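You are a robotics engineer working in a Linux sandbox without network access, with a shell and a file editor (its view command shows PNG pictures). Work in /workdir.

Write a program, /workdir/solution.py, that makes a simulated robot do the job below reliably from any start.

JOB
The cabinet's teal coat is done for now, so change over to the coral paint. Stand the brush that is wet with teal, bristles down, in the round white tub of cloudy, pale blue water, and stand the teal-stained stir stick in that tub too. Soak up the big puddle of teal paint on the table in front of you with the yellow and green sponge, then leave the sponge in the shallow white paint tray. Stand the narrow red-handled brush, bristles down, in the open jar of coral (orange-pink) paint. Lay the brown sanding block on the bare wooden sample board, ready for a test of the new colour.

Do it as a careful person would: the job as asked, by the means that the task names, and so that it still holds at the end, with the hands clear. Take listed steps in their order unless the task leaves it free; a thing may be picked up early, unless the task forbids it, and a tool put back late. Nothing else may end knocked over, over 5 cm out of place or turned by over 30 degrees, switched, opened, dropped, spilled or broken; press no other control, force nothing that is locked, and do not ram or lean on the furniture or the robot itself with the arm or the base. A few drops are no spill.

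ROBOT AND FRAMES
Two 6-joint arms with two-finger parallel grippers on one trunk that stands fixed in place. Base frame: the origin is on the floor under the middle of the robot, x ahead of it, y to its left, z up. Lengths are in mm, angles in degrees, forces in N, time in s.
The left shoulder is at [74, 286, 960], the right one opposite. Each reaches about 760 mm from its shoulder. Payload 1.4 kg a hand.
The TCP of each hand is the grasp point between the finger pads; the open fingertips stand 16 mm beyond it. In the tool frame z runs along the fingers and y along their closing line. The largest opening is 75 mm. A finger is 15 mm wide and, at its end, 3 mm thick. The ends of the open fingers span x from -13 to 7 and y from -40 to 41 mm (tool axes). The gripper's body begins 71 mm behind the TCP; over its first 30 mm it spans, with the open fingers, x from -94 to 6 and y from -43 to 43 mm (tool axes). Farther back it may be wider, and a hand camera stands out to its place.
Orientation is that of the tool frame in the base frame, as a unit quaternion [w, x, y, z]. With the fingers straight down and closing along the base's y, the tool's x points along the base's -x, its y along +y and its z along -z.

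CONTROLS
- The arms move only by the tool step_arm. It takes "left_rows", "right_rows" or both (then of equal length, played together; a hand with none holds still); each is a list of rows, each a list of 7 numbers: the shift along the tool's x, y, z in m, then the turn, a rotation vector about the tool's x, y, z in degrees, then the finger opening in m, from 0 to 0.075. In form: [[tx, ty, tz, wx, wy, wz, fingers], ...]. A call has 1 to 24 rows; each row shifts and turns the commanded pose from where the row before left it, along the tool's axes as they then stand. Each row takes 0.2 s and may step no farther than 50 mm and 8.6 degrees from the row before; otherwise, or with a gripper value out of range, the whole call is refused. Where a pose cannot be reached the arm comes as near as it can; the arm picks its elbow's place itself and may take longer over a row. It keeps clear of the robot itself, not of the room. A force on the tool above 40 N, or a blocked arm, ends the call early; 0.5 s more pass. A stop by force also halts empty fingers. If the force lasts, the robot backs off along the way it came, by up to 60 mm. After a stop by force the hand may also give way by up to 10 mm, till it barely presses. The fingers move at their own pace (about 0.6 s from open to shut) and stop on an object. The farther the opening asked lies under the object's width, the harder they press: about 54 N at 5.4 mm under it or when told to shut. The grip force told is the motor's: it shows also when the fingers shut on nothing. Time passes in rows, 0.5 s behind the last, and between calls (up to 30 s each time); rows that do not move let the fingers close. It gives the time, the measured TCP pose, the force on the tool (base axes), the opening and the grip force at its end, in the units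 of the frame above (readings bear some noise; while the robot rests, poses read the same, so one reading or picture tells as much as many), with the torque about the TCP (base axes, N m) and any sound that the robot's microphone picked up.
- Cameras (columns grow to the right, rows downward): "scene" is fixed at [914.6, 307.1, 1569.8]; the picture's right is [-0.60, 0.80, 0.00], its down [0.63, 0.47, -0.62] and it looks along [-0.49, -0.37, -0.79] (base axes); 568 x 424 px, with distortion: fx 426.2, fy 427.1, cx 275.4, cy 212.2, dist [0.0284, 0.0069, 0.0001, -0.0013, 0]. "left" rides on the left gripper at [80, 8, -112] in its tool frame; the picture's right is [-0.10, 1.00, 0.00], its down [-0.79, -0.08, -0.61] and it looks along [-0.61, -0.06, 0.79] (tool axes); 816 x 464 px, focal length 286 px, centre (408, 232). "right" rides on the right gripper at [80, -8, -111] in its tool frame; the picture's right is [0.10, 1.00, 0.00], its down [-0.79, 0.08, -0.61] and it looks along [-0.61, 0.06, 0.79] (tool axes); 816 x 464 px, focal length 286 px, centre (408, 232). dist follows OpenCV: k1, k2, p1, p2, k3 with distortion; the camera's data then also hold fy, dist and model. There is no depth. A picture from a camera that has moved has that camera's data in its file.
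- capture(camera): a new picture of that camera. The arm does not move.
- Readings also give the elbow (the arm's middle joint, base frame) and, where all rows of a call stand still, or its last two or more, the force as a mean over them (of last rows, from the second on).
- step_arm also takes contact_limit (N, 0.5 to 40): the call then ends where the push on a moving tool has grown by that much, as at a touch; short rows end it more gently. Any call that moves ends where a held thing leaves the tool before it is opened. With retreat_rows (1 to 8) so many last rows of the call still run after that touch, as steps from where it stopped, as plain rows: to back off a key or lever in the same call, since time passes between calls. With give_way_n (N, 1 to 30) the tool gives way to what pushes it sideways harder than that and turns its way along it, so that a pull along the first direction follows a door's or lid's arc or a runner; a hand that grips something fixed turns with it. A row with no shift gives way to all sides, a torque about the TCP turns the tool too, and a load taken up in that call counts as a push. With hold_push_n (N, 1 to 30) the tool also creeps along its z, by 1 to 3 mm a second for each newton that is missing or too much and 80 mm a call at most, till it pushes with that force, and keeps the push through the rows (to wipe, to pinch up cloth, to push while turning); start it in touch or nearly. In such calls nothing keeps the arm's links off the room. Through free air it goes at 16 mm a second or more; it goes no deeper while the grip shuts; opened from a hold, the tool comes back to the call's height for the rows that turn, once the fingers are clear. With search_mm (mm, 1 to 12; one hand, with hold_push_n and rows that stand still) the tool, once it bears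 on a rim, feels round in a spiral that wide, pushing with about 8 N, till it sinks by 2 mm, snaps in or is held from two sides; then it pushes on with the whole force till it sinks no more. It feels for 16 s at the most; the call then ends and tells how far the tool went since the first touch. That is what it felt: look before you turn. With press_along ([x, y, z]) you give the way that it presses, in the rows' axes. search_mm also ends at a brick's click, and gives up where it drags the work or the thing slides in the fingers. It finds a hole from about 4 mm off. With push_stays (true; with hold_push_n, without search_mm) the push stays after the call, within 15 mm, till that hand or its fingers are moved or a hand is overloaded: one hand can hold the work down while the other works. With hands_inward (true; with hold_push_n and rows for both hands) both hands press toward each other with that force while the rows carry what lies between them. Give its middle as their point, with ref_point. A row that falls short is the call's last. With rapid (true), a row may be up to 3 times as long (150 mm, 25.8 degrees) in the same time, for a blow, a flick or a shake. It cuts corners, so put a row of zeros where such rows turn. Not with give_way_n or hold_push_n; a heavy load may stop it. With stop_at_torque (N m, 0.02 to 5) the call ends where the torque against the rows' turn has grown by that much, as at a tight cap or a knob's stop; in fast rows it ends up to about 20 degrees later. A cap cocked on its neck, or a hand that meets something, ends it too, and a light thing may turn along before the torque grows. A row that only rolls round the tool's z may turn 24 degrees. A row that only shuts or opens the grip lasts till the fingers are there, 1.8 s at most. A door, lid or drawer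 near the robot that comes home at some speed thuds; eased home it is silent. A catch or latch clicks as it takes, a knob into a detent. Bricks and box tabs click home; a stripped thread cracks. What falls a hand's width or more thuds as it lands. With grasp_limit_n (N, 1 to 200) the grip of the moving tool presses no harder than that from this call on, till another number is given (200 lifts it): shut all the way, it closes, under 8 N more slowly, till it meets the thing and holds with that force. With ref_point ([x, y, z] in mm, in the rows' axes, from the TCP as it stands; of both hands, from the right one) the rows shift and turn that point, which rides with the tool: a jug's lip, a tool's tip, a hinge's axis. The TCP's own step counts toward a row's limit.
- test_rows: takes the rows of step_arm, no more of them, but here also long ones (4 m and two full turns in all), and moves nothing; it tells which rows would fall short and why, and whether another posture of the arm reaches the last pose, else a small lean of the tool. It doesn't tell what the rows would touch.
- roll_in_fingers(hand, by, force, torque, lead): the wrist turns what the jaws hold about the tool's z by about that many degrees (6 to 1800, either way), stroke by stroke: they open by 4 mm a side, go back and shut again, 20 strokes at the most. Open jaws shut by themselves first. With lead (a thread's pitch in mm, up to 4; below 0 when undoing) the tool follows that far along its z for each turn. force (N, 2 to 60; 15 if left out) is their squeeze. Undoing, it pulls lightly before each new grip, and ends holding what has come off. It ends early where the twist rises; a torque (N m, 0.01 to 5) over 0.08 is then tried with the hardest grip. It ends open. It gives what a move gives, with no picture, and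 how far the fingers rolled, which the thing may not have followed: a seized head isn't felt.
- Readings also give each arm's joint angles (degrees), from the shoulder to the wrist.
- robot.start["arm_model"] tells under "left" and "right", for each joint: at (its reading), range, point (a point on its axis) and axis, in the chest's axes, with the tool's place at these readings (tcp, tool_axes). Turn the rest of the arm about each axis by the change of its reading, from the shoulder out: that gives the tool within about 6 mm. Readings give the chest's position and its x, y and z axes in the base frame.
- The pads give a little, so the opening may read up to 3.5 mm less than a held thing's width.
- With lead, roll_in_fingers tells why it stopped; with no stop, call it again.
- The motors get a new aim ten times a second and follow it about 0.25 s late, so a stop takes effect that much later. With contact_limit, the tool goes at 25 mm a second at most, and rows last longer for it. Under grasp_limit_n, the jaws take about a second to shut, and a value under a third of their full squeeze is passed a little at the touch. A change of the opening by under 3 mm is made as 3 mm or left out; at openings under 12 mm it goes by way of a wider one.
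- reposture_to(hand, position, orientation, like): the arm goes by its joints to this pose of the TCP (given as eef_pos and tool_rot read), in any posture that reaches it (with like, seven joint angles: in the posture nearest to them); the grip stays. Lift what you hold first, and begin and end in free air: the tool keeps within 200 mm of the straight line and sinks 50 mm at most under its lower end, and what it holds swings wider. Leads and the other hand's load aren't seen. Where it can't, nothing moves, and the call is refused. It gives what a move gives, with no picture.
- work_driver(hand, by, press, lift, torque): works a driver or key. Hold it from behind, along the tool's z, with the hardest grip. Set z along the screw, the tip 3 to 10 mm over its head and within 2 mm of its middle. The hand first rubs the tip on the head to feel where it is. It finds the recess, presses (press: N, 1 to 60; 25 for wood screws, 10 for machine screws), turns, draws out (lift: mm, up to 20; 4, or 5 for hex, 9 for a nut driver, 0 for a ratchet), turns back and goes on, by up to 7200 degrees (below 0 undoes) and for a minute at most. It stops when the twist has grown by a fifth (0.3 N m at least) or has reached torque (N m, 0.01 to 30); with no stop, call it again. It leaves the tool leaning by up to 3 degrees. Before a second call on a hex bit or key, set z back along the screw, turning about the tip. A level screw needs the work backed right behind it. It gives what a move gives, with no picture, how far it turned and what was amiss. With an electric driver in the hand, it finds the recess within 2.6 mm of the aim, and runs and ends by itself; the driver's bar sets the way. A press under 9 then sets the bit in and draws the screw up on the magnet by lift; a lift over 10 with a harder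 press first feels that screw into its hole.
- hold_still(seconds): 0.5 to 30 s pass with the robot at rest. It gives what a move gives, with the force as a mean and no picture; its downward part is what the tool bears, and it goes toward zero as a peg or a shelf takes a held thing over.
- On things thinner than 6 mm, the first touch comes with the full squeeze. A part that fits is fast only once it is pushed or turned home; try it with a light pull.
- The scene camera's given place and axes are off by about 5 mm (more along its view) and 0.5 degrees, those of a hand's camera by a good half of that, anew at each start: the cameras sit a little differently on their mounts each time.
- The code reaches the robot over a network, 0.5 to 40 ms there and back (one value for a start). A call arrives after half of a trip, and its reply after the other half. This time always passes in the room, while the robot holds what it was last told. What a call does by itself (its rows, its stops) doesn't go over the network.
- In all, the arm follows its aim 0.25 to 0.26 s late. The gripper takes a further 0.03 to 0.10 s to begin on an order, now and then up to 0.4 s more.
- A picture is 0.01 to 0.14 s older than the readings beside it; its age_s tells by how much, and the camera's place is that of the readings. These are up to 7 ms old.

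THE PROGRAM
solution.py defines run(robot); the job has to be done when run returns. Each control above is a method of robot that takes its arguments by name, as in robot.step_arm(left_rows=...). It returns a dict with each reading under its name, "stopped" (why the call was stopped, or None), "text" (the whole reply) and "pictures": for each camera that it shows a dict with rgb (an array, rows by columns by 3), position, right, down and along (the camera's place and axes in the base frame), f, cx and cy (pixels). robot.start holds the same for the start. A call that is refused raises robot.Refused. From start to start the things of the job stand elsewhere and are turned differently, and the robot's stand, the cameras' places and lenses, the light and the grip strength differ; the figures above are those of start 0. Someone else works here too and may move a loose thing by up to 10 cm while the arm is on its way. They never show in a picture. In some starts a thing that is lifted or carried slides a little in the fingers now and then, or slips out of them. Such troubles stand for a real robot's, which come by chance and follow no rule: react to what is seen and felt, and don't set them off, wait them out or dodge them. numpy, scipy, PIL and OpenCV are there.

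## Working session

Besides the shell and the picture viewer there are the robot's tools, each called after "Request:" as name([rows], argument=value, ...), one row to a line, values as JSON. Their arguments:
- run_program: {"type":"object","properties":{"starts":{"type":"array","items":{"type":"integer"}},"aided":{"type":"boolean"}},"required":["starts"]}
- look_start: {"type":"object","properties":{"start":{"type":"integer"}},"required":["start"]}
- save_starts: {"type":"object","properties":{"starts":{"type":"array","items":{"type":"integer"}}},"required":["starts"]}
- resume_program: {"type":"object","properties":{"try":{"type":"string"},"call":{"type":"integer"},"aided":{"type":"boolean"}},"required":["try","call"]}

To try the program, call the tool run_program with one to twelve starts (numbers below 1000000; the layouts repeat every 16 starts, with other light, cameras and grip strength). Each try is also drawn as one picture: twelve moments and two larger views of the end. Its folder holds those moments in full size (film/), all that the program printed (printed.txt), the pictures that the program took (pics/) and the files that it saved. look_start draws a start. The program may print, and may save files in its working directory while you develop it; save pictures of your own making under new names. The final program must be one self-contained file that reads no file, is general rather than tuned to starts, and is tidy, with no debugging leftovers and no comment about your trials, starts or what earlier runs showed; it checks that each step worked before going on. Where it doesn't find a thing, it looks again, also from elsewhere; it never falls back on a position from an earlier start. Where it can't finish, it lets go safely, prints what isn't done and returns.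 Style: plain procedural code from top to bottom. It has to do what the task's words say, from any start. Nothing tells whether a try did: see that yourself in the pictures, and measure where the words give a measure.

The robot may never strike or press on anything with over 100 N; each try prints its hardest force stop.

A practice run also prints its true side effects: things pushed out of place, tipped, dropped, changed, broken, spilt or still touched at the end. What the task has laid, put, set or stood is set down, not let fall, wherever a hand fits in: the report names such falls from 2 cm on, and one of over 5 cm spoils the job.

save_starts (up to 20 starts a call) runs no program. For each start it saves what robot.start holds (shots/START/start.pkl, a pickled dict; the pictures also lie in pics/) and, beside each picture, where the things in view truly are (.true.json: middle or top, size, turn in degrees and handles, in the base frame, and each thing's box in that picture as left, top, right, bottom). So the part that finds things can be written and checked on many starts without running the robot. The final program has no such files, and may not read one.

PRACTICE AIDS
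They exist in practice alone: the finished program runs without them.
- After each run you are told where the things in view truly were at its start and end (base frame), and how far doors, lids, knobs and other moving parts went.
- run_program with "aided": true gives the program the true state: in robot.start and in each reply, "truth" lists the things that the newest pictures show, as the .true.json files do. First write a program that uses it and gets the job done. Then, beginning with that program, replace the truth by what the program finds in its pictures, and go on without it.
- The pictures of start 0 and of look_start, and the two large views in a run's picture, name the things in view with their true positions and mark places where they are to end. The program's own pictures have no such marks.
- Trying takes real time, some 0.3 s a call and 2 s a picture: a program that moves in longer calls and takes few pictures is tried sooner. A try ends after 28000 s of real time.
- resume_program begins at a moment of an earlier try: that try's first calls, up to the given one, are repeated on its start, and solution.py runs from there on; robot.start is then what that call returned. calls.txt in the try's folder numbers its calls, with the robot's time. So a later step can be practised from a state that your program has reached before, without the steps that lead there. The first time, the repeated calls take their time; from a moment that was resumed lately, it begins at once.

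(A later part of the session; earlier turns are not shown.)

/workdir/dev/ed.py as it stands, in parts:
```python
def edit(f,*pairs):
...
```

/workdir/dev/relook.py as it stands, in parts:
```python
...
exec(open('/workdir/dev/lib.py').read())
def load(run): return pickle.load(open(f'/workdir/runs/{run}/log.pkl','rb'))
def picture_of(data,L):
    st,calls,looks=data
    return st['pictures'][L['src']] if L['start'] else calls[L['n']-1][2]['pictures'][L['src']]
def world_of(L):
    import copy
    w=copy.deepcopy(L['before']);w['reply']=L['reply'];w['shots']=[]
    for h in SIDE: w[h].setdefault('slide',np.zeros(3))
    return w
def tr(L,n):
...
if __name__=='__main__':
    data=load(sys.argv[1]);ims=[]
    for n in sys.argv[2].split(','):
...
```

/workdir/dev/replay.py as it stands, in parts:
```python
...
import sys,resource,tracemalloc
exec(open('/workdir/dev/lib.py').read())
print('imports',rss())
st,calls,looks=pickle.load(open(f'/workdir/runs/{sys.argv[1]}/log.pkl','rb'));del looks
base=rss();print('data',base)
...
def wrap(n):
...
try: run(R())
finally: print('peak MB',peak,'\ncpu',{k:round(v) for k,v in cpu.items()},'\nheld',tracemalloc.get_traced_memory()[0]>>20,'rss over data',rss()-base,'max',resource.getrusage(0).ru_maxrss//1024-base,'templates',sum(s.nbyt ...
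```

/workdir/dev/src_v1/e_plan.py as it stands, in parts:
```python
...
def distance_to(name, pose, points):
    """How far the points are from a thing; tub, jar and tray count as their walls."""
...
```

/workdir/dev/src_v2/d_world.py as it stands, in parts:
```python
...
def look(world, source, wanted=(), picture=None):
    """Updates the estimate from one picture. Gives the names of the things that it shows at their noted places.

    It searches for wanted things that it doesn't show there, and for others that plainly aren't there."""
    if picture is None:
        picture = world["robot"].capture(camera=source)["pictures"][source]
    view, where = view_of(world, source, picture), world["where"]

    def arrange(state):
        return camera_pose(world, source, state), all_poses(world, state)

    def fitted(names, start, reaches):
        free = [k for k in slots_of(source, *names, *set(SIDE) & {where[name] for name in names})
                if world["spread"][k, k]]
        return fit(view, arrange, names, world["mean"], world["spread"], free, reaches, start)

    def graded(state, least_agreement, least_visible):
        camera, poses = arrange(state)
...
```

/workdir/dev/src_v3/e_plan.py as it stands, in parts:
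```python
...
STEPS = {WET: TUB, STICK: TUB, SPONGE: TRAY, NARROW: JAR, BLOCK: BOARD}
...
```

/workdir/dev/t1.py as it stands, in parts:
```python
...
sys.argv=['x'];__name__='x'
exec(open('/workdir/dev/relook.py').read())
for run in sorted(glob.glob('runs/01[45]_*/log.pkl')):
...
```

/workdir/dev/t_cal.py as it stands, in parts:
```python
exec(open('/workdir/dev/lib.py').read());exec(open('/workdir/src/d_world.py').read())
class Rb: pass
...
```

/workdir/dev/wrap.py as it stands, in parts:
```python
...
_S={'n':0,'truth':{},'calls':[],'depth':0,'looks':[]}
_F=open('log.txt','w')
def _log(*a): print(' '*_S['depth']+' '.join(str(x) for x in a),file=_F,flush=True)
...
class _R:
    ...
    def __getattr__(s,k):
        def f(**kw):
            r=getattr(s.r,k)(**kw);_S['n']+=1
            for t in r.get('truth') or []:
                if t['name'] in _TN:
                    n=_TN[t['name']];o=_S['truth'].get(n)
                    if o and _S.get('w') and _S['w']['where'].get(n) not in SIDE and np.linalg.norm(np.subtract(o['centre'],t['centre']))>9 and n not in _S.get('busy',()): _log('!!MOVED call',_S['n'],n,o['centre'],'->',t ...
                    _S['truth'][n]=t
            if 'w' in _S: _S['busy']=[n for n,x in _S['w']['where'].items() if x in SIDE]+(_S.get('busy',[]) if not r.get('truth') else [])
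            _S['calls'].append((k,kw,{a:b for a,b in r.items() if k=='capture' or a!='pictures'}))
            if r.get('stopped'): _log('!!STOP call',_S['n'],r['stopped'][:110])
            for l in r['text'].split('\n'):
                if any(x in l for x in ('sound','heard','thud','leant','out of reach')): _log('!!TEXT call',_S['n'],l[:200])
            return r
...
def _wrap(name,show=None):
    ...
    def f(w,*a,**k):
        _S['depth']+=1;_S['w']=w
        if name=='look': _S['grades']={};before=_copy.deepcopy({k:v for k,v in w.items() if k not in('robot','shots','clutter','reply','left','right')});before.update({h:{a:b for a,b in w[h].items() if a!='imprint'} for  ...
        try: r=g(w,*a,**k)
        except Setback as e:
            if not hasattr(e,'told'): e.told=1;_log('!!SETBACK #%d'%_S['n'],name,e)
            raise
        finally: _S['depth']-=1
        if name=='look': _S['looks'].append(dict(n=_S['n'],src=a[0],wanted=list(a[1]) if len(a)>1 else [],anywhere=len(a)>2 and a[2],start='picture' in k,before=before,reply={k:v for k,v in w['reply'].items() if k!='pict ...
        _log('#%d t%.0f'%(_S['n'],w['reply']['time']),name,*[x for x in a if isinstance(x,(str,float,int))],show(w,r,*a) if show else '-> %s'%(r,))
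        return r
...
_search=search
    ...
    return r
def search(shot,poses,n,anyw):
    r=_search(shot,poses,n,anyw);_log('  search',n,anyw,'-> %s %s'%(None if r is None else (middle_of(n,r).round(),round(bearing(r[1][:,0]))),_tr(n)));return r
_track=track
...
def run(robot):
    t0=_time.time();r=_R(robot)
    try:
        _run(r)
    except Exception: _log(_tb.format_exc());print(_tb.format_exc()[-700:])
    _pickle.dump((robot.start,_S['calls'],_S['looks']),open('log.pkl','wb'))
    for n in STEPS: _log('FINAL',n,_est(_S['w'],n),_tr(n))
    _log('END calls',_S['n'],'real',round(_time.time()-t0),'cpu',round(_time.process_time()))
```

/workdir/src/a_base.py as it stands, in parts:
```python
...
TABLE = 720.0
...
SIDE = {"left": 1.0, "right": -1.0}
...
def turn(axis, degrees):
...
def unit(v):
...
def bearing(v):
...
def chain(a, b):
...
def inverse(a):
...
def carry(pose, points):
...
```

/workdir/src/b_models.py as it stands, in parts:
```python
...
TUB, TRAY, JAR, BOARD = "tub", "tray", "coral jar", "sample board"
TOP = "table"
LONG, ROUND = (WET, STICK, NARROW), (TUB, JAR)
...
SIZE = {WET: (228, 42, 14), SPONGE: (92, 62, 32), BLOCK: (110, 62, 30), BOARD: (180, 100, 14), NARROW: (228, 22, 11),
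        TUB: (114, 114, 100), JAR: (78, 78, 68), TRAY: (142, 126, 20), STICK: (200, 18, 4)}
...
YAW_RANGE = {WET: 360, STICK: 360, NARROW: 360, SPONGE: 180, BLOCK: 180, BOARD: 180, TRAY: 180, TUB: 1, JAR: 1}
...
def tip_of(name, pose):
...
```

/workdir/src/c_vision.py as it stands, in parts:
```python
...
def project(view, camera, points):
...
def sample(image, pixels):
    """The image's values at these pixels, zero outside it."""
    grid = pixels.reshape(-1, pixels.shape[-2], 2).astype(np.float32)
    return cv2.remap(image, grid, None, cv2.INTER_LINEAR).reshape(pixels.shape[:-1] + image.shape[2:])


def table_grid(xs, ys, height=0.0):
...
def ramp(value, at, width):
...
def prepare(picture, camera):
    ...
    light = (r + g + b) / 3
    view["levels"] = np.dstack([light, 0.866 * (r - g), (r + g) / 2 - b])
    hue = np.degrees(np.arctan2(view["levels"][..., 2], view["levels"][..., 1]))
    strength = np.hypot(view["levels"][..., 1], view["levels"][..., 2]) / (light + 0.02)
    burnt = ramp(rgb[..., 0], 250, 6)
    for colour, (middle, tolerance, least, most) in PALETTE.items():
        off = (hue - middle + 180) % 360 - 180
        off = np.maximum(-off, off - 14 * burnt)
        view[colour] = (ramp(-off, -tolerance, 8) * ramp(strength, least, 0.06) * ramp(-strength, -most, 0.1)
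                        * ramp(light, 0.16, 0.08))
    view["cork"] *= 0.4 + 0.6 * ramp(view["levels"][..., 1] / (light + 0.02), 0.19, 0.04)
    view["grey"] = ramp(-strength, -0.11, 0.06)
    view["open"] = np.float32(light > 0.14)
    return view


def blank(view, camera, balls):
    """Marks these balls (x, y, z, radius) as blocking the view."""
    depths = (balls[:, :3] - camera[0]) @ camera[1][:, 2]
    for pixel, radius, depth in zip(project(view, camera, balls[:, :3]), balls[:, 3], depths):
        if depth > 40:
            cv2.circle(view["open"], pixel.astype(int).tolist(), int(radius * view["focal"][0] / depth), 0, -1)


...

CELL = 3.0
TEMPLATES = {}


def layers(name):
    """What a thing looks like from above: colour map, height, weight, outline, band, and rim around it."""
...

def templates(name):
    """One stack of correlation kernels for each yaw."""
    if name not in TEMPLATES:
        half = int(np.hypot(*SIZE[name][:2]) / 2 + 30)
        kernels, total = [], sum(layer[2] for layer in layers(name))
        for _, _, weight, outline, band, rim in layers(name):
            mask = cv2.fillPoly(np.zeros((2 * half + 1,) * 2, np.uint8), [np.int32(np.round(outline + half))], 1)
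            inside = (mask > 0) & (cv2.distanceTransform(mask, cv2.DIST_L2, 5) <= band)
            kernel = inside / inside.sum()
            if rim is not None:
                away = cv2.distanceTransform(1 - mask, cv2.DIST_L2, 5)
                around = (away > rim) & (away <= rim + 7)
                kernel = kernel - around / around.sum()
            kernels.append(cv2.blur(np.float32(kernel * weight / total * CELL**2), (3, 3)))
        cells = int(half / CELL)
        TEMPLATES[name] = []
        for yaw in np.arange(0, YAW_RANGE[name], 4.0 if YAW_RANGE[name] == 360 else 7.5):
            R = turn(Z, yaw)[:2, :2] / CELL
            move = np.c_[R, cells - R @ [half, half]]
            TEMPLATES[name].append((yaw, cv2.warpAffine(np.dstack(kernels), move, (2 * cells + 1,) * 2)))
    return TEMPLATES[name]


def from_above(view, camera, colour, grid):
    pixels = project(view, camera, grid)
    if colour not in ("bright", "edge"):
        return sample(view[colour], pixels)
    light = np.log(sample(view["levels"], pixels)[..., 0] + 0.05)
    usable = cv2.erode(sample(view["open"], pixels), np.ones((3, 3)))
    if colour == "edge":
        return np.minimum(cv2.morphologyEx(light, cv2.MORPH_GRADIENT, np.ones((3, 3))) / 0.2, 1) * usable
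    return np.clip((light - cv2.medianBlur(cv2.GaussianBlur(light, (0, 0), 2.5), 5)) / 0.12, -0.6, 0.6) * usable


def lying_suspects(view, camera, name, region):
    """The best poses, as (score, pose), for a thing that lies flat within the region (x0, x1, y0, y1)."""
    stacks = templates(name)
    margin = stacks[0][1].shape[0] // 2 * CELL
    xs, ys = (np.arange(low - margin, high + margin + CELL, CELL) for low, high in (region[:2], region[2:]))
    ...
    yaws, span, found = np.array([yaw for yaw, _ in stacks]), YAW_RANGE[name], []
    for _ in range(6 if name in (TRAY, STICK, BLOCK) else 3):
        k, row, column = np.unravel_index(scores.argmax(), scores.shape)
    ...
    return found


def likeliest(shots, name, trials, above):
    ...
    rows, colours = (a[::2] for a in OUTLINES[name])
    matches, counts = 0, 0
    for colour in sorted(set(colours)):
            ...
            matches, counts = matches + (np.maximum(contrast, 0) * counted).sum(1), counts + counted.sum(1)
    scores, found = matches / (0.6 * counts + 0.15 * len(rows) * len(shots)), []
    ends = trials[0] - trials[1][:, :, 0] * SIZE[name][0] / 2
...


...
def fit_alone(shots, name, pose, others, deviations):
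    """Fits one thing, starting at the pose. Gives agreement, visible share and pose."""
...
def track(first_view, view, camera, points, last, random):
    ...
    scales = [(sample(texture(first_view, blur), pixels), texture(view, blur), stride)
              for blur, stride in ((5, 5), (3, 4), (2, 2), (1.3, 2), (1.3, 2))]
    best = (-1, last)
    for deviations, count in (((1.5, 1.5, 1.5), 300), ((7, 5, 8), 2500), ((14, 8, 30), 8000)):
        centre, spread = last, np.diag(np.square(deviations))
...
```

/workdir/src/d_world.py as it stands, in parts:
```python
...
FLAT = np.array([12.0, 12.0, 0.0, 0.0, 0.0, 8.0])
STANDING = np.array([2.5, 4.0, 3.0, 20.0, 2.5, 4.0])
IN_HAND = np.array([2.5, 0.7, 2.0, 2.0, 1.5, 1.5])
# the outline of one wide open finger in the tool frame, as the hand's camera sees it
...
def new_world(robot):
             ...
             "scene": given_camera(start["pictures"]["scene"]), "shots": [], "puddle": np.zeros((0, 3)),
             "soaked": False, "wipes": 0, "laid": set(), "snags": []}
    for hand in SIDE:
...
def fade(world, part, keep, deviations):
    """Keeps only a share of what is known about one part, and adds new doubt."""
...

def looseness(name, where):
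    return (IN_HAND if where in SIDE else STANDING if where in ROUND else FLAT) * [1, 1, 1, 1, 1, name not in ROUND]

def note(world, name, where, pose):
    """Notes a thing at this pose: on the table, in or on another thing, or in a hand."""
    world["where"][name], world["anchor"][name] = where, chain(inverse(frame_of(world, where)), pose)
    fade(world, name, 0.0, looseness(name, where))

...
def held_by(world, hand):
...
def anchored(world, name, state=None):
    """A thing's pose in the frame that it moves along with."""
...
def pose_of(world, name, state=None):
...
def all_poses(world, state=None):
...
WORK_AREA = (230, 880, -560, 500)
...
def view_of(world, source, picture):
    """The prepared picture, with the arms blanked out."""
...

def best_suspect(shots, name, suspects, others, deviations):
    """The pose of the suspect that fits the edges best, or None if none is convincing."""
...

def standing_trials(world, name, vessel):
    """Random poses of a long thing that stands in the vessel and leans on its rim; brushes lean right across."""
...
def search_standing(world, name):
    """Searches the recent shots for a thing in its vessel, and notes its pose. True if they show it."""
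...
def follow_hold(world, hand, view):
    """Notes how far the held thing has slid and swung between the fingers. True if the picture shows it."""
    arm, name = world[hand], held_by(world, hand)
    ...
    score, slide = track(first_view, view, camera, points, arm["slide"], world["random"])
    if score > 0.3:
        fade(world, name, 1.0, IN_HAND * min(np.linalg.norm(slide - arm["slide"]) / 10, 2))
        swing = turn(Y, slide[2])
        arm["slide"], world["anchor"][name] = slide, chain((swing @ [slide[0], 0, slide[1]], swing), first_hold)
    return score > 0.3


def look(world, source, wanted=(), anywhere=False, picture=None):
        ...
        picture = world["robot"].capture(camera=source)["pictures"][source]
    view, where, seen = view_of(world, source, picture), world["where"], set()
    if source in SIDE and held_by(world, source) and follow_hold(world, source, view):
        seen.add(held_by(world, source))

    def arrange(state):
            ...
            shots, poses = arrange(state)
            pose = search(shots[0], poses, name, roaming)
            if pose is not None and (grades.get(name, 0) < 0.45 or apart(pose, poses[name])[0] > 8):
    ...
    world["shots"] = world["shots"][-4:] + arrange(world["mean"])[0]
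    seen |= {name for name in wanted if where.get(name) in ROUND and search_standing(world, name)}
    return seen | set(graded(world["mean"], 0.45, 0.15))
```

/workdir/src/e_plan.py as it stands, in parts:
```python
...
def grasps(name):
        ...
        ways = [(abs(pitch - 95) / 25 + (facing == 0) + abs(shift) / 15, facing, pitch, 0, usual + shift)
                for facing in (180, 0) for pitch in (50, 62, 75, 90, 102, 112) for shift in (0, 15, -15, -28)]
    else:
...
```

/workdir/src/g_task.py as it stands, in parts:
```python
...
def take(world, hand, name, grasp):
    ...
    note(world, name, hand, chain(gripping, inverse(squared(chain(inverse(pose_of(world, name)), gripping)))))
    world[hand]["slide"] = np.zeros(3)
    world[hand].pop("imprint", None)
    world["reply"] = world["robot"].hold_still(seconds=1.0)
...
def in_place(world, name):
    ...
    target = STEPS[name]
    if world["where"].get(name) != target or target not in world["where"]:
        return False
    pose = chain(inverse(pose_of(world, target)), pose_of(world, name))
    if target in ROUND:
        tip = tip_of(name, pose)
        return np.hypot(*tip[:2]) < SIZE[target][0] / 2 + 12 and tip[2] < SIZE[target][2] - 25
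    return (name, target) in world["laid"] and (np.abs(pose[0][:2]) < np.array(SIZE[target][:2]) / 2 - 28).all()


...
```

```bash
cd /workdir; cp -r src dev/src_v4; cat > dev/e1.py <<'P'
exec(open('/workdir/dev/ed.py').read())
edit('c_vision.py',
('''    """The image's values at these pixels, zero outside it."""
    grid = pixels.reshape(-1, pixels.shape[-2], 2).astype(np.float32)
    return cv2.remap(image, grid, None, cv2.INTER_LINEAR).reshape(pixels.shape[:-1] + image.shape[2:])
''','''    """The image's values at these pixels, zero outside it; bytes stand for 0 to 1."""
    grid = pixels.reshape(-1, pixels.shape[-2], 2).astype(np.float32)
    values = cv2.remap(image, grid, None, cv2.INTER_LINEAR).reshape(pixels.shape[:-1] + image.shape[2:])
    return values / np.float32(255) if image.dtype == np.uint8 else values
'''),
(('''        view[colour] = (ramp(-off''','def blank'),'''        view[colour] = np.uint8(255 * ramp(-off, -tolerance, 8) * ramp(strength, least, 0.06)
                                * ramp(-strength, -most, 0.1) * ramp(light, 0.16, 0.08))
    redder_than_wood = np.maximum(ramp(view["levels"][..., 1] / (light + 0.02), 0.19, 0.04), burnt)
    view["cork"] = np.uint8(view["cork"] * (0.4 + 0.6 * redder_than_wood))
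    view["grey"] = np.uint8(255 * ramp(-strength, -0.11, 0.06))
    view["open"] = np.uint8(255 * (light > 0.14))
    return view


'''),
('''CELL = 3.0
TEMPLATES = {}
''','''CELL = 3.0
'''),
(('def templates(name):','def from_above'),'''def template(name):
    """A stack of correlation kernels, one for each layer, in pixels of 1 mm."""
    half = int(np.hypot(*SIZE[name][:2]) / 2 + 30)
    kernels, total = [], sum(layer[2] for layer in layers(name))
    for _, _, weight, outline, band, rim in layers(name):
        mask = cv2.fillPoly(np.zeros((2 * half + 1,) * 2, np.uint8), [np.int32(np.round(outline + half))], 1)
        inside = (mask > 0) & (cv2.distanceTransform(mask, cv2.DIST_L2, 5) <= band)
        kernel = inside / inside.sum()
        if rim is not None:
            away = cv2.distanceTransform(1 - mask, cv2.DIST_L2, 5)
            around = (away > rim) & (away <= rim + 7)
            kernel = kernel - around / around.sum()
        kernels.append(cv2.blur(np.float32(kernel * weight / total * CELL**2), (3, 3)))
    return np.dstack(kernels)


'''),
(('''    stacks = templates(name)''','''    for _ in range(6 if'''),'''    stack, span, found = template(name), YAW_RANGE[name], []
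    half, yaws = len(stack) // 2, np.arange(0, span, 4.0 if span == 360 else 7.5)
    cells = int(half / CELL)
    xs, ys = (np.arange(low - cells * CELL, high + cells * CELL, CELL) for low, high in (region[:2], region[2:]))
    maps = np.float32(np.dstack([from_above(view, camera, colour, table_grid(xs, ys, level))
                                 for colour, level, *_ in layers(name)]))
    scores = np.zeros((len(yaws), len(ys) - 2 * cells, len(xs) - 2 * cells), np.float32)
    for k, yaw in enumerate(yaws):
        R = turn(Z, yaw)[:2, :2] / CELL
        turned = cv2.warpAffine(stack, np.c_[R, cells - R @ [half, half]], (2 * cells + 1,) * 2)
        scores[k] = cv2.matchTemplate(maps, turned, cv2.TM_CCORR)
'''),
(('''    matches, counts = 0, 0''','''    scores, found = matches'''),'''    matches, counts = np.zeros((2, len(trials[0])))
    for colour, part in itertools.product(sorted(set(colours)), np.array_split(np.arange(len(matches)), 4)):
        edge = rows[colours == colour]
        inner, outer = (trials[0][part, None] + np.c_[edge[:, :2] + out * edge[:, 2:4], edge[:, 4:].mean(1)]
                        @ trials[1][part].transpose(0, 2, 1) for out in (-min(SIZE[name][1] / 4, 6), 7))
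        for view, camera in shots:
            pixels, image = project(view, camera, inner), cv2.GaussianBlur(view[colour], (0, 0), 1.0)
            counted = (inner[..., 2] > above) & (sample(view["open"], pixels) > 0.5)
            contrast = sample(image, pixels) - 0.5 * sample(image, project(view, camera, outer))
            matches[part] += (np.maximum(contrast, 0) * counted).sum(1)
            counts[part] += counted.sum(1)
'''),
('''((5, 5), (3, 4), (2, 2), (1.3, 2), (1.3, 2))]''','''((5, 7), (3, 4), (2, 2), (1.3, 2), (1.3, 2))]'''),
('''(((1.5, 1.5, 1.5), 300), ((7, 5, 8), 2500), ((14, 8, 30), 8000))''','''(((1.5, 1.5, 1.5), 300), ((7, 5, 6), 1800), ((10, 7, 16), 1800))'''))
edit('d_world.py',
('''IN_HAND =''','''PROPPED = np.array([12.0, 12.0, 4.0, 6.0, 3.0, 8.0])
IN_HAND ='''),
(('def looseness','def note'),'''def looseness(name, where, pose):
    on_table = PROPPED if where == TOP and pose[0][2] > TABLE + 1 else FLAT
    return (IN_HAND if where in SIDE else STANDING if where in ROUND else on_table) * [1, 1, 1, 1, 1, name not in ROUND]


'''),
('fade(world, name, 0.0, looseness(name, where))','fade(world, name, 0.0, looseness(name, where, pose))'),
(('def best_suspect','def standing_trials'),'''def overlap(name, pose, others):
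    """The share of a thing's axis that lies within the other things."""
    axis = carry(pose, np.outer(np.linspace(-0.48, 0.48, 33) * SIZE[name][0], X) + 2 * Z)
    return np.mean(np.any([distance_to(other, at, axis) < 0 for other, at in others.items()] or [False], 0))


def best_suspect(shots, name, suspects, others, deviations):
    """The pose of the suspect that fits the edges best, or None if none is convincing."""
    best, best_pose = 0.95, None
    for score, pose in suspects:
        agree, visible, pose = fit_alone(shots, name, pose, others, deviations)
        total = score + agree - overlap(name, pose, others)
        if score > 0.3 and agree > 0.45 and visible > 0.3 and total > best:
            best, best_pose = total, pose
    return best_pose


def propped(name, pose, eye, others):
    """The lowest pose that looks the same from the eye as this flat one, and rests on the other things."""
    ends = carry(pose, np.outer([-0.5, 0.5], X) * SIZE[name][0])
    for rises in sorted(itertools.product(np.arange(0, 60, 3.5), repeat=2), key=lambda two: sum(two) + max(two) / 9):
        tail, tip = ends + (eye - ends) * np.c_[list(rises)] / (eye[2] - TABLE)
        raised = (tail + tip) / 2, turn(Z, bearing(tip - tail)) @ turn(Y, np.degrees(np.arcsin(unit(tail - tip)[2])))
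        if not overlap(name, raised, others):
            return raised
    return pose


def support_under(name, pose, poses):
    """What a thing that lies at this pose rests on."""
    for support in (TRAY, BOARD):
        if name in STEPS and support in poses:
            if (np.abs(carry(inverse(poses[support]), pose[0])[:2]) < np.array(SIZE[support][:2]) / 2 - 28).all():
                return support
    return TOP


def search(world, shot, poses, name, anywhere):
    """Searches for a lying thing, round its noted place or all over the table. Gives its pose, or None."""
    region = WORK_AREA if anywhere else np.repeat(poses[name][0][:2], 2) + [-135, 135, -135, 135]
    others = {other: pose for other, pose in poses.items() if other != name}
    neighbours = {other: pose for other, pose in others.items() if other != world["where"].get(name)}
    suspects = [(score - 0.6 * overlap(name, pose, neighbours), pose)
                for score, pose in lying_suspects(*shot, name, region)]
    if name in world["lifted"]:
        suspects = [(score, propped(name, pose, shot[1][0], others)) for score, pose in suspects if score > 0.3]
    if not anywhere:
        suspects.append((max([0.3] + [score for score, _ in suspects]) + 0.15, poses[name]))
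    return best_suspect([shot], name, suspects, others, 0.8 * FLAT * [1, 1, 1, 1, 1, name not in ROUND])


'''),
('pose = search(shots[0], poses, name, roaming)','pose = search(world, shots[0], poses, name, roaming)'),
('"laid": set(), "snags": []}','"lifted": set(), "laid": set(), "snags": []}'),
('''    if score > 0.3:
        fade(world, name, 1.0, IN_HAND * min(np.linalg.norm(slide - arm["slide"]) / 10, 2))
        swing = turn(Y, slide[2])
        arm["slide"], world["anchor"][name] = slide, chain((swing @ [slide[0], 0, slide[1]], swing), first_hold)
    return score > 0.3
''','''    change, swing = np.linalg.norm(slide - arm["slide"]), turn(Y, slide[2])
    if score > min(0.25 + change / 50, 0.5):
        fade(world, name, 1.0, IN_HAND * min(change / 10, 2))
        arm["slide"], world["anchor"][name] = slide, chain((swing @ [slide[0], 0, slide[1]], swing), first_hold)
'''),
('''between the fingers. True if the picture shows it."""''','''between the fingers, as far as the picture shows it."""'''),
('''    view, where, seen = view_of(world, source, picture), world["where"], set()
    if source in SIDE and held_by(world, source) and follow_hold(world, source, view):
        seen.add(held_by(world, source))
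''','''    view, where = view_of(world, source, picture), world["where"]
    if source in SIDE and held_by(world, source):
        follow_hold(world, source, view)
'''),
('''    seen |= {name for name in wanted if where.get(name) in ROUND and search_standing(world, name)}
    return seen |''','''    standing = {name for name in wanted if where.get(name) in ROUND and search_standing(world, name)}
    return standing |'''))
edit('e_plan.py',('for shift in (0, 15, -15, -28)]','for shift in (0, 15, -15, -28, 32)]'))
edit('g_task.py',
('''    world[hand]["slide"] = np.zeros(3)
''','''    world["lifted"].add(name)
    world[hand]["slide"] = np.zeros(3)
'''),
('''    if world["where"].get(name) != target or target not in world["where"]:
        return False
    pose = chain(inverse(pose_of(world, target)), pose_of(world, name))
    if target in ROUND:
        tip = tip_of(name, pose)
        return np.hypot(*tip[:2]) < SIZE[target][0] / 2 + 12 and tip[2] < SIZE[target][2] - 25
    return (name, target) in world["laid"] and (np.abs(pose[0][:2]) < np.array(SIZE[target][:2]) / 2 - 28).all()
''','''    if world["where"].get(name) != target or target not in world["where"]:
        return False
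    if target in ROUND:
        tip = tip_of(name, anchored(world, name))
        return np.hypot(*tip[:2]) < SIZE[target][0] / 2 + 12 and tip[2] < SIZE[target][2] - 25
    return (name, target) in world["laid"] and support_under(name, pose_of(world, name), all_poses(world)) == target
'''))
s=open('/workdir/dev/wrap.py').read()
s=s.replace("_S['calls'].append((k,kw,{a:b for a,b in r.items() if k=='capture' or a!='pictures'}))","_pickle.dump(('call',(k,kw,{a:b for a,b in r.items() if k=='capture' or a!='pictures'})),_P);_P.flush()")
s=s.replace("_S['looks'].append(dict(","_dump('look',dict(")
s=s.replace("_F=open('log.txt','w')","_F=open('log.txt','w');_P=open('log.pkl','wb')\ndef _dump(k,v): _pickle.dump((k,v),_P);_P.flush()")
s=s.replace("    _pickle.dump((robot.start,_S['calls'],_S['looks']),open('log.pkl','wb'))\n","")
s=s.replace("t0=_time.time();r=_R(robot)","t0=_time.time();r=_R(robot);_dump('start',robot.start)")
s=s.replace("def search(shot,poses,n,anyw):\n    r=_search(shot,poses,n,anyw)","def search(w,shot,poses,n,anyw):\n    r=_search(w,shot,poses,n,anyw)")
s=s.replace("round(bearing(r[1][:,0]))),","round(bearing(r[1][:,0])),round(np.degrees(np.arccos(min(r[1][2,2],1))))),")
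s=s.replace("'cpu',round(_time.process_time()))","'cpu',round(_time.process_time()),'MB',__import__('resource').getrusage(0).ru_maxrss//1024)")
open('/workdir/dev/wrap.py','w').write(s)
s=open('/workdir/dev/lib.py').read()
s+='''
def load(run):
    f=open(f'/workdir/runs/{run}/log.pkl','rb');first=pickle.load(f)
    if len(first)==3: return first
    out={'call':[],'look':[]}
    try:
        while 1: k,v=pickle.load(f);out[k].append(v)
    except (EOFError,pickle.UnpicklingError): return first[1],out['call'],out['look']
'''
open('/workdir/dev/lib.py','w').write(s)
s=open('/workdir/dev/relook.py').read()
s=s.replace("def load(run): return pickle.load(open(f'/workdir/runs/{run}/log.pkl','rb'))\n","").replace("w['shots']=[]","w['shots']=[];w.setdefault('lifted',set())")
open('/workdir/dev/relook.py','w').write(s)
s=open('/workdir/dev/replay.py').read()
s=s.replace("pickle.load(open(f'/workdir/runs/{sys.argv[1]}/log.pkl','rb'))","load(sys.argv[1])").replace(",'templates',sum(s.nbytes for t in TEMPLATES.values() for _,s in t)>>20","")
open('/workdir/dev/replay.py','w').write(s)
P
python dev/e1.py && dev/build.sh && export OMP_NUM_THREADS=1; (timeout 500 python dev/replay.py 015_start20 > dev/a.txt 2>&1 & timeout 500 python dev/t_look.py 0 40 > dev/b.txt 2>&1; wait); cat dev/a.txt; cat dev/b.txt | sed 's/mean.*maxdev//' | awk '{printf "%s   ", $0; if (NR%3==0) print ""}'
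```

```text
1815 lines
imports 79
data 170
diverged at 82
peak MB {'prepare': 32, 'mount_from_fingers': 29, 'lying_suspects': 30, 'fit': 2, 'rough_alignment': 10, 'map_clutter': 6, 'extend_puddle': 27, 'travel': 0, 'plan': 1, 'track': 44, 'likeliest': 17} 
cpu {'prepare': 4, 'mount_from_fingers': 0, 'lying_suspects': 4, 'fit': 27, 'rough_alignment': 3, 'map_clutter': 0, 'extend_puddle': 0, 'travel': 20, 'plan': 5, 'track': 3, 'likeliest': 1} 
held 23 rss over data 122 max 122
0 5.2s  [1.7 2.6 0.2] s: r: l:corr0.30/0.6   1 5.2s  [2.1 2.9 0.7] s: r: l:   2 5.1s  [3.1 5.6 0.2] s: r: l:   
3 5.8s  [1.7 3.  0.5] s: r: l:   4 5.8s  [1.3 2.6 0.6] s: r: l:   5 6.7s  [2.5 2.5 0.7] s: r: l:   
6 5.9s  [4.6 3.2 0.8] s: r: l:   7 6.1s  [0.9 2.3 0.4] s: r: l:   8 5.6s  [2.9 3.  0.5] s: r: l:   
9 6.9s  [3.  2.7 0.7] s: r: l:   10 8.9s  [1.2 1.9 0.5] s: r: l:   11 7.8s  [2.1 4.1 0.6] s: r: l:   
12 6.1s  [1.4 3.6 0.5] s: r: l:   13 6.0s  [1.5 2.3 0.8] s: r: l:   14 7.0s  [2.7 2.4 0.7] s: r: l:   
15 10.2s  [2.3 2.1 0.3] s: r: l:   16 7.8s  [0.6 1.7 0.2] s: r: l:corr0.35/0.5   17 9.7s  [1.9 2.3 0.7] s: r: l:   
18 11.0s  [3.2 5.5 0.4] s: r: l:   19 7.2s  [2.8 3.6 0.7] s: r: l:   20 6.0s  [1.7 2.6 0.5] s: r: l:   
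21 5.5s  [1.8 4.4 0.4] s: r: l:   22 5.6s  [1.8 2.2 0.6] s: r: l:   23 6.2s  [1.  2.5 0.4] s: r: l:   
24 5.8s  [2.7 2.8 1. ] s: r:corr0.48/0.8 l:   25 6.1s  [1.5 0.5 0.7] s: r: l:   26 6.2s  [1.3 4.6 0.6] s: r: l:   
27 5.8s  [2.4 3.4 0.5] s: r: l:   28 5.7s  [2.  2.9 0.5] s: r: l:   29 6.1s  [3.9 2.8 0.8] s: r: l:   
30 5.7s  [2.  2.2 0.7] s: r: l:   31 5.8s  [1.9 1.5 0.3] s: r: l:   32 5.9s  [1.9 4.2 0.3] s: r: l:corr0.42/0.7   
33 5.9s  [2.2 2.1 0.6] s: r: l:   34 5.9s  [1.2 4.1 0.2] s: r: l:   35 5.6s  [1.8 2.1 0.6] s: r: l:   
36 5.8s  [1.  2.1 0.5] s: r: l:   37 5.6s  [2.1 3.2 0.5] s: r: l:   38 5.4s  [2.8 3.2 0.6] s: r: l:   
39 4.9s  [1.7 2.8 0.6] s: r: l:   
```

```bash
cd /workdir; ls; ls dev src; wc -l src/*.py solution.py; cat dev/build.sh; cat dev/wrap.py
```

```text
dev
pics
runs
shots
solution.py
src
start0
dev:
a.txt
b.txt
build.sh
cmd.py
col.py
e1.py
ed.py
exp1.py
exp_lean.py
fit0.py
fits0.pkl
hist.py
holdpics.py
holds.py
k0.py
kin0.py
lg.sh
lib.py
mean_left.png
mean_right.png
o0.png
o13.png
o26.png
o7.png
relook.py
replay.py
replay_old.py
scenefits.pkl
sheet.py
sheet_left_0.png
sheet_left_8.png
sheet_right_0.png
sheet_right_8.png
sheet_scene_0.png
sheet_scene_12.png
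sheet_scene_6.png
slide.py
src_v1
src_v2
src_v3
src_v4
t.py
t1.py
t2.py
t_balls.py
t_cal.py
t_fing.py
t_look.py
t_plan.py
t_scene.py
t_stand.py
t_stop.py
t_stop2.py
t_top.py
t_trk.py
t_tub.py
t_tub2.py
trk.py
v.png
v0.png
v1.png
v10.png
v11.png
v12.png
v13.png
v14.png
v15.png
v2.png
v3.png
v4.png
v5.png
v6.png
v7.png
v8.png
v9.png
wrap.py

src:
a_base.py
b_models.py
c_vision.py
d_world.py
e_plan.py
f_motion.py
g_task.py
   129 src/a_base.py
   106 src/b_models.py
   349 src/c_vision.py
   320 src/d_world.py
   277 src/e_plan.py
   178 src/f_motion.py
   355 src/g_task.py
  1814 solution.py
  3528 total
#!/bin/bash
cd /workdir
python - "$@" <<'P'
import glob,sys
parts=[open(f).read().strip('\n') for f in sorted(glob.glob('src/*.py'))]
s='\n\n\n'.join(parts)+'\n'
if 'final' not in sys.argv: s+=open('dev/wrap.py').read()
compile(s,'solution.py','exec');open('solution.py','w').write(s);print(len(s.split('\n')),'lines')
P


# ---- practice logging
import sys as _sys, pickle as _pickle, time as _time, traceback as _tb, copy as _copy
_TN={'wet paint brush':WET,'used stir stick':STICK,'wax sponge':SPONGE,'narrow paint brush':NARROW,'sanding block':BLOCK,'brush water tub':TUB,'white paint tray':TRAY,'coral paint jar':JAR,'bare sample board':BOARD}
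np.set_printoptions(precision=1,suppress=True,linewidth=200)
_S={'n':0,'truth':{},'calls':[],'depth':0,'looks':[]}
_F=open('log.txt','w');_P=open('log.pkl','wb')
def _dump(k,v): _pickle.dump((k,v),_P);_P.flush()
def _log(*a): print(' '*_S['depth']+' '.join(str(x) for x in a),file=_F,flush=True)
def _tr(n):
    t=_S['truth'].get(n)
    if not t: return ''
    return 'TRUE c%s yaw %s tilt %s z %s'%([round(x) for x in t['centre']],t.get('yaw'),t.get('tilt'),t.get('foot_top_z',t.get('top_z')))
def _est(w,n):
    if n not in w['where']: return 'unknown'
    p=pose_of(w,n);return 'EST %s c%s yaw %.0f tilt %.0f'%(w['where'][n],[round(x) for x in middle_of(n,p)],bearing(p[1][:,0]),np.degrees(np.arccos(np.clip(p[1][2,2],-1,1))))
class _R:
    def __init__(s,r): s.r=r;s.start=r.start;s.Refused=r.Refused
    def __getattr__(s,k):
        def f(**kw):
            r=getattr(s.r,k)(**kw);_S['n']+=1
            for t in r.get('truth') or []:
                if t['name'] in _TN:
                    n=_TN[t['name']];o=_S['truth'].get(n)
                    if o and _S.get('w') and _S['w']['where'].get(n) not in SIDE and np.linalg.norm(np.subtract(o['centre'],t['centre']))>9 and n not in _S.get('busy',()): _log('!!MOVED call',_S['n'],n,o['centre'],'->',t['centre'])
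                    _S['truth'][n]=t
            if 'w' in _S: _S['busy']=[n for n,x in _S['w']['where'].items() if x in SIDE]+(_S.get('busy',[]) if not r.get('truth') else [])
            _pickle.dump(('call',(k,kw,{a:b for a,b in r.items() if k=='capture' or a!='pictures'})),_P);_P.flush()
            if r.get('stopped'): _log('!!STOP call',_S['n'],r['stopped'][:110])
            for l in r['text'].split('\n'):
                if any(x in l for x in ('sound','heard','thud','leant','out of reach')): _log('!!TEXT call',_S['n'],l[:200])
            return r
        return f
def _wrap(name,show=None):
    if name not in globals(): return
    g=globals()[name]
    def f(w,*a,**k):
        _S['depth']+=1;_S['w']=w
        if name=='look': _S['grades']={};before=_copy.deepcopy({k:v for k,v in w.items() if k not in('robot','shots','clutter','reply','left','right')});before.update({h:{a:b for a,b in w[h].items() if a!='imprint'} for h in SIDE})
        try: r=g(w,*a,**k)
        except Setback as e:
            if not hasattr(e,'told'): e.told=1;_log('!!SETBACK #%d'%_S['n'],name,e)
            raise
        finally: _S['depth']-=1
        if name=='look': _dump('look',dict(n=_S['n'],src=a[0],wanted=list(a[1]) if len(a)>1 else [],anywhere=len(a)>2 and a[2],start='picture' in k,before=before,reply={k:v for k,v in w['reply'].items() if k!='pictures'},truth=dict(_S['truth']),after=_copy.deepcopy({k:w[k] for k in('mean','anchor','where')})))
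        _log('#%d t%.0f'%(_S['n'],w['reply']['time']),name,*[x for x in a if isinstance(x,(str,float,int))],show(w,r,*a) if show else '-> %s'%(r,))
        return r
    globals()[name]=f
def _mv(w,r,h,*a):
    tool=a[0] if np.ndim(a[-1])==0 else a[-1]
    t=true_tool(w,h)
    return 'to %s err %s %.1fdeg op %.0f'%(tool[0].round(),t[0]-tool[0],apart(t,tool)[1],w['reply'][h+'_opening'])
def _mv2(w,r,h,*a): return _mv(w,r,h,[x for x in a if isinstance(x,tuple)][-1],0)
def _lk(w,r,src,*a):
    s=' '.join('%s %.2f/%.1f'%(n[:3]+n[-1],*g) for n,g in _S['grades'].items() if g[1]>.1)
    for n in [x for x in [src in SIDE and held_by(w,src)] if x]+list(a[0] if a and len(a[0])<4 else []): s+='\n        ~ '+n+' '+_est(w,n)+' '+_tr(n)
    return s
for _n in ('travel','line','settle'): _wrap(_n,_mv2)
_wrap('look',_lk)
_wrap('set_grip',lambda w,r,h,*a:'-> %.1f %.0fN'%(r,w['reply'][h+'_finger_force']))
_wrap('take',lambda w,r,h,n,g,*a:'grasp %s %s'%(g[0],g[1][:,2]*10))
_wrap('put',lambda w,r,h,t,*a:'')
_wrap('advance',lambda w,r,n:'%s %s'%(_est(w,n),_tr(n)))
_wrap('plan',lambda w,r,n:'-> %s'%(r and (r[0],r[1],r[3][0]),))
_search=search
_agree=agreement
def agreement(shots,n,poses):
    r=_agree(shots,n,poses)
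    if _sys._getframe(1).f_code.co_name!='fit_alone': _S['grades'][n]=r
    return r
def search(w,shot,poses,n,anyw):
    r=_search(w,shot,poses,n,anyw);_log('  search',n,anyw,'-> %s %s'%(None if r is None else (middle_of(n,r).round(),round(bearing(r[1][:,0])),round(np.degrees(np.arccos(min(r[1][2,2],1))))),_tr(n)));return r
_track=track
def track(*a):
    r=_track(*a);big=np.abs(r[1]-a[4]).max()>3.5 or r[0]<.45;_log('  !!SLIDE' if big else '  track','%.2f'%r[0],r[1]);return r
_best=best_suspect
def best_suspect(shots,n,sus,others,dev):
    if dev is STANDING: _log('  suspects',*['%.2f+%.2f/%.1f y%.0f'%(s,*f[:2],bearing(f[2][1][:,0])) for s,f in [(s,fit_alone(shots,n,p,others,dev)) for s,p in sus]])
    return _best(shots,n,sus,others,dev)
for _n in ('locate','soak','withdraw','set_aside','overlook'): _wrap(_n)
_wrap('paint_left',lambda w,r,*a:'!!LEFT %d of %d'%(len(r),len(w['puddle'])))
_run=run
def run(robot):
    t0=_time.time();r=_R(robot);_dump('start',robot.start)
    try:
        _run(r)
    except Exception: _log(_tb.format_exc());print(_tb.format_exc()[-700:])
    for n in STEPS: _log('FINAL',n,_est(_S['w'],n),_tr(n))
    _log('END calls',_S['n'],'real',round(_time.time()-t0),'cpu',round(_time.process_time()),'MB',__import__('resource').getrusage(0).ru_maxrss//1024)
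```

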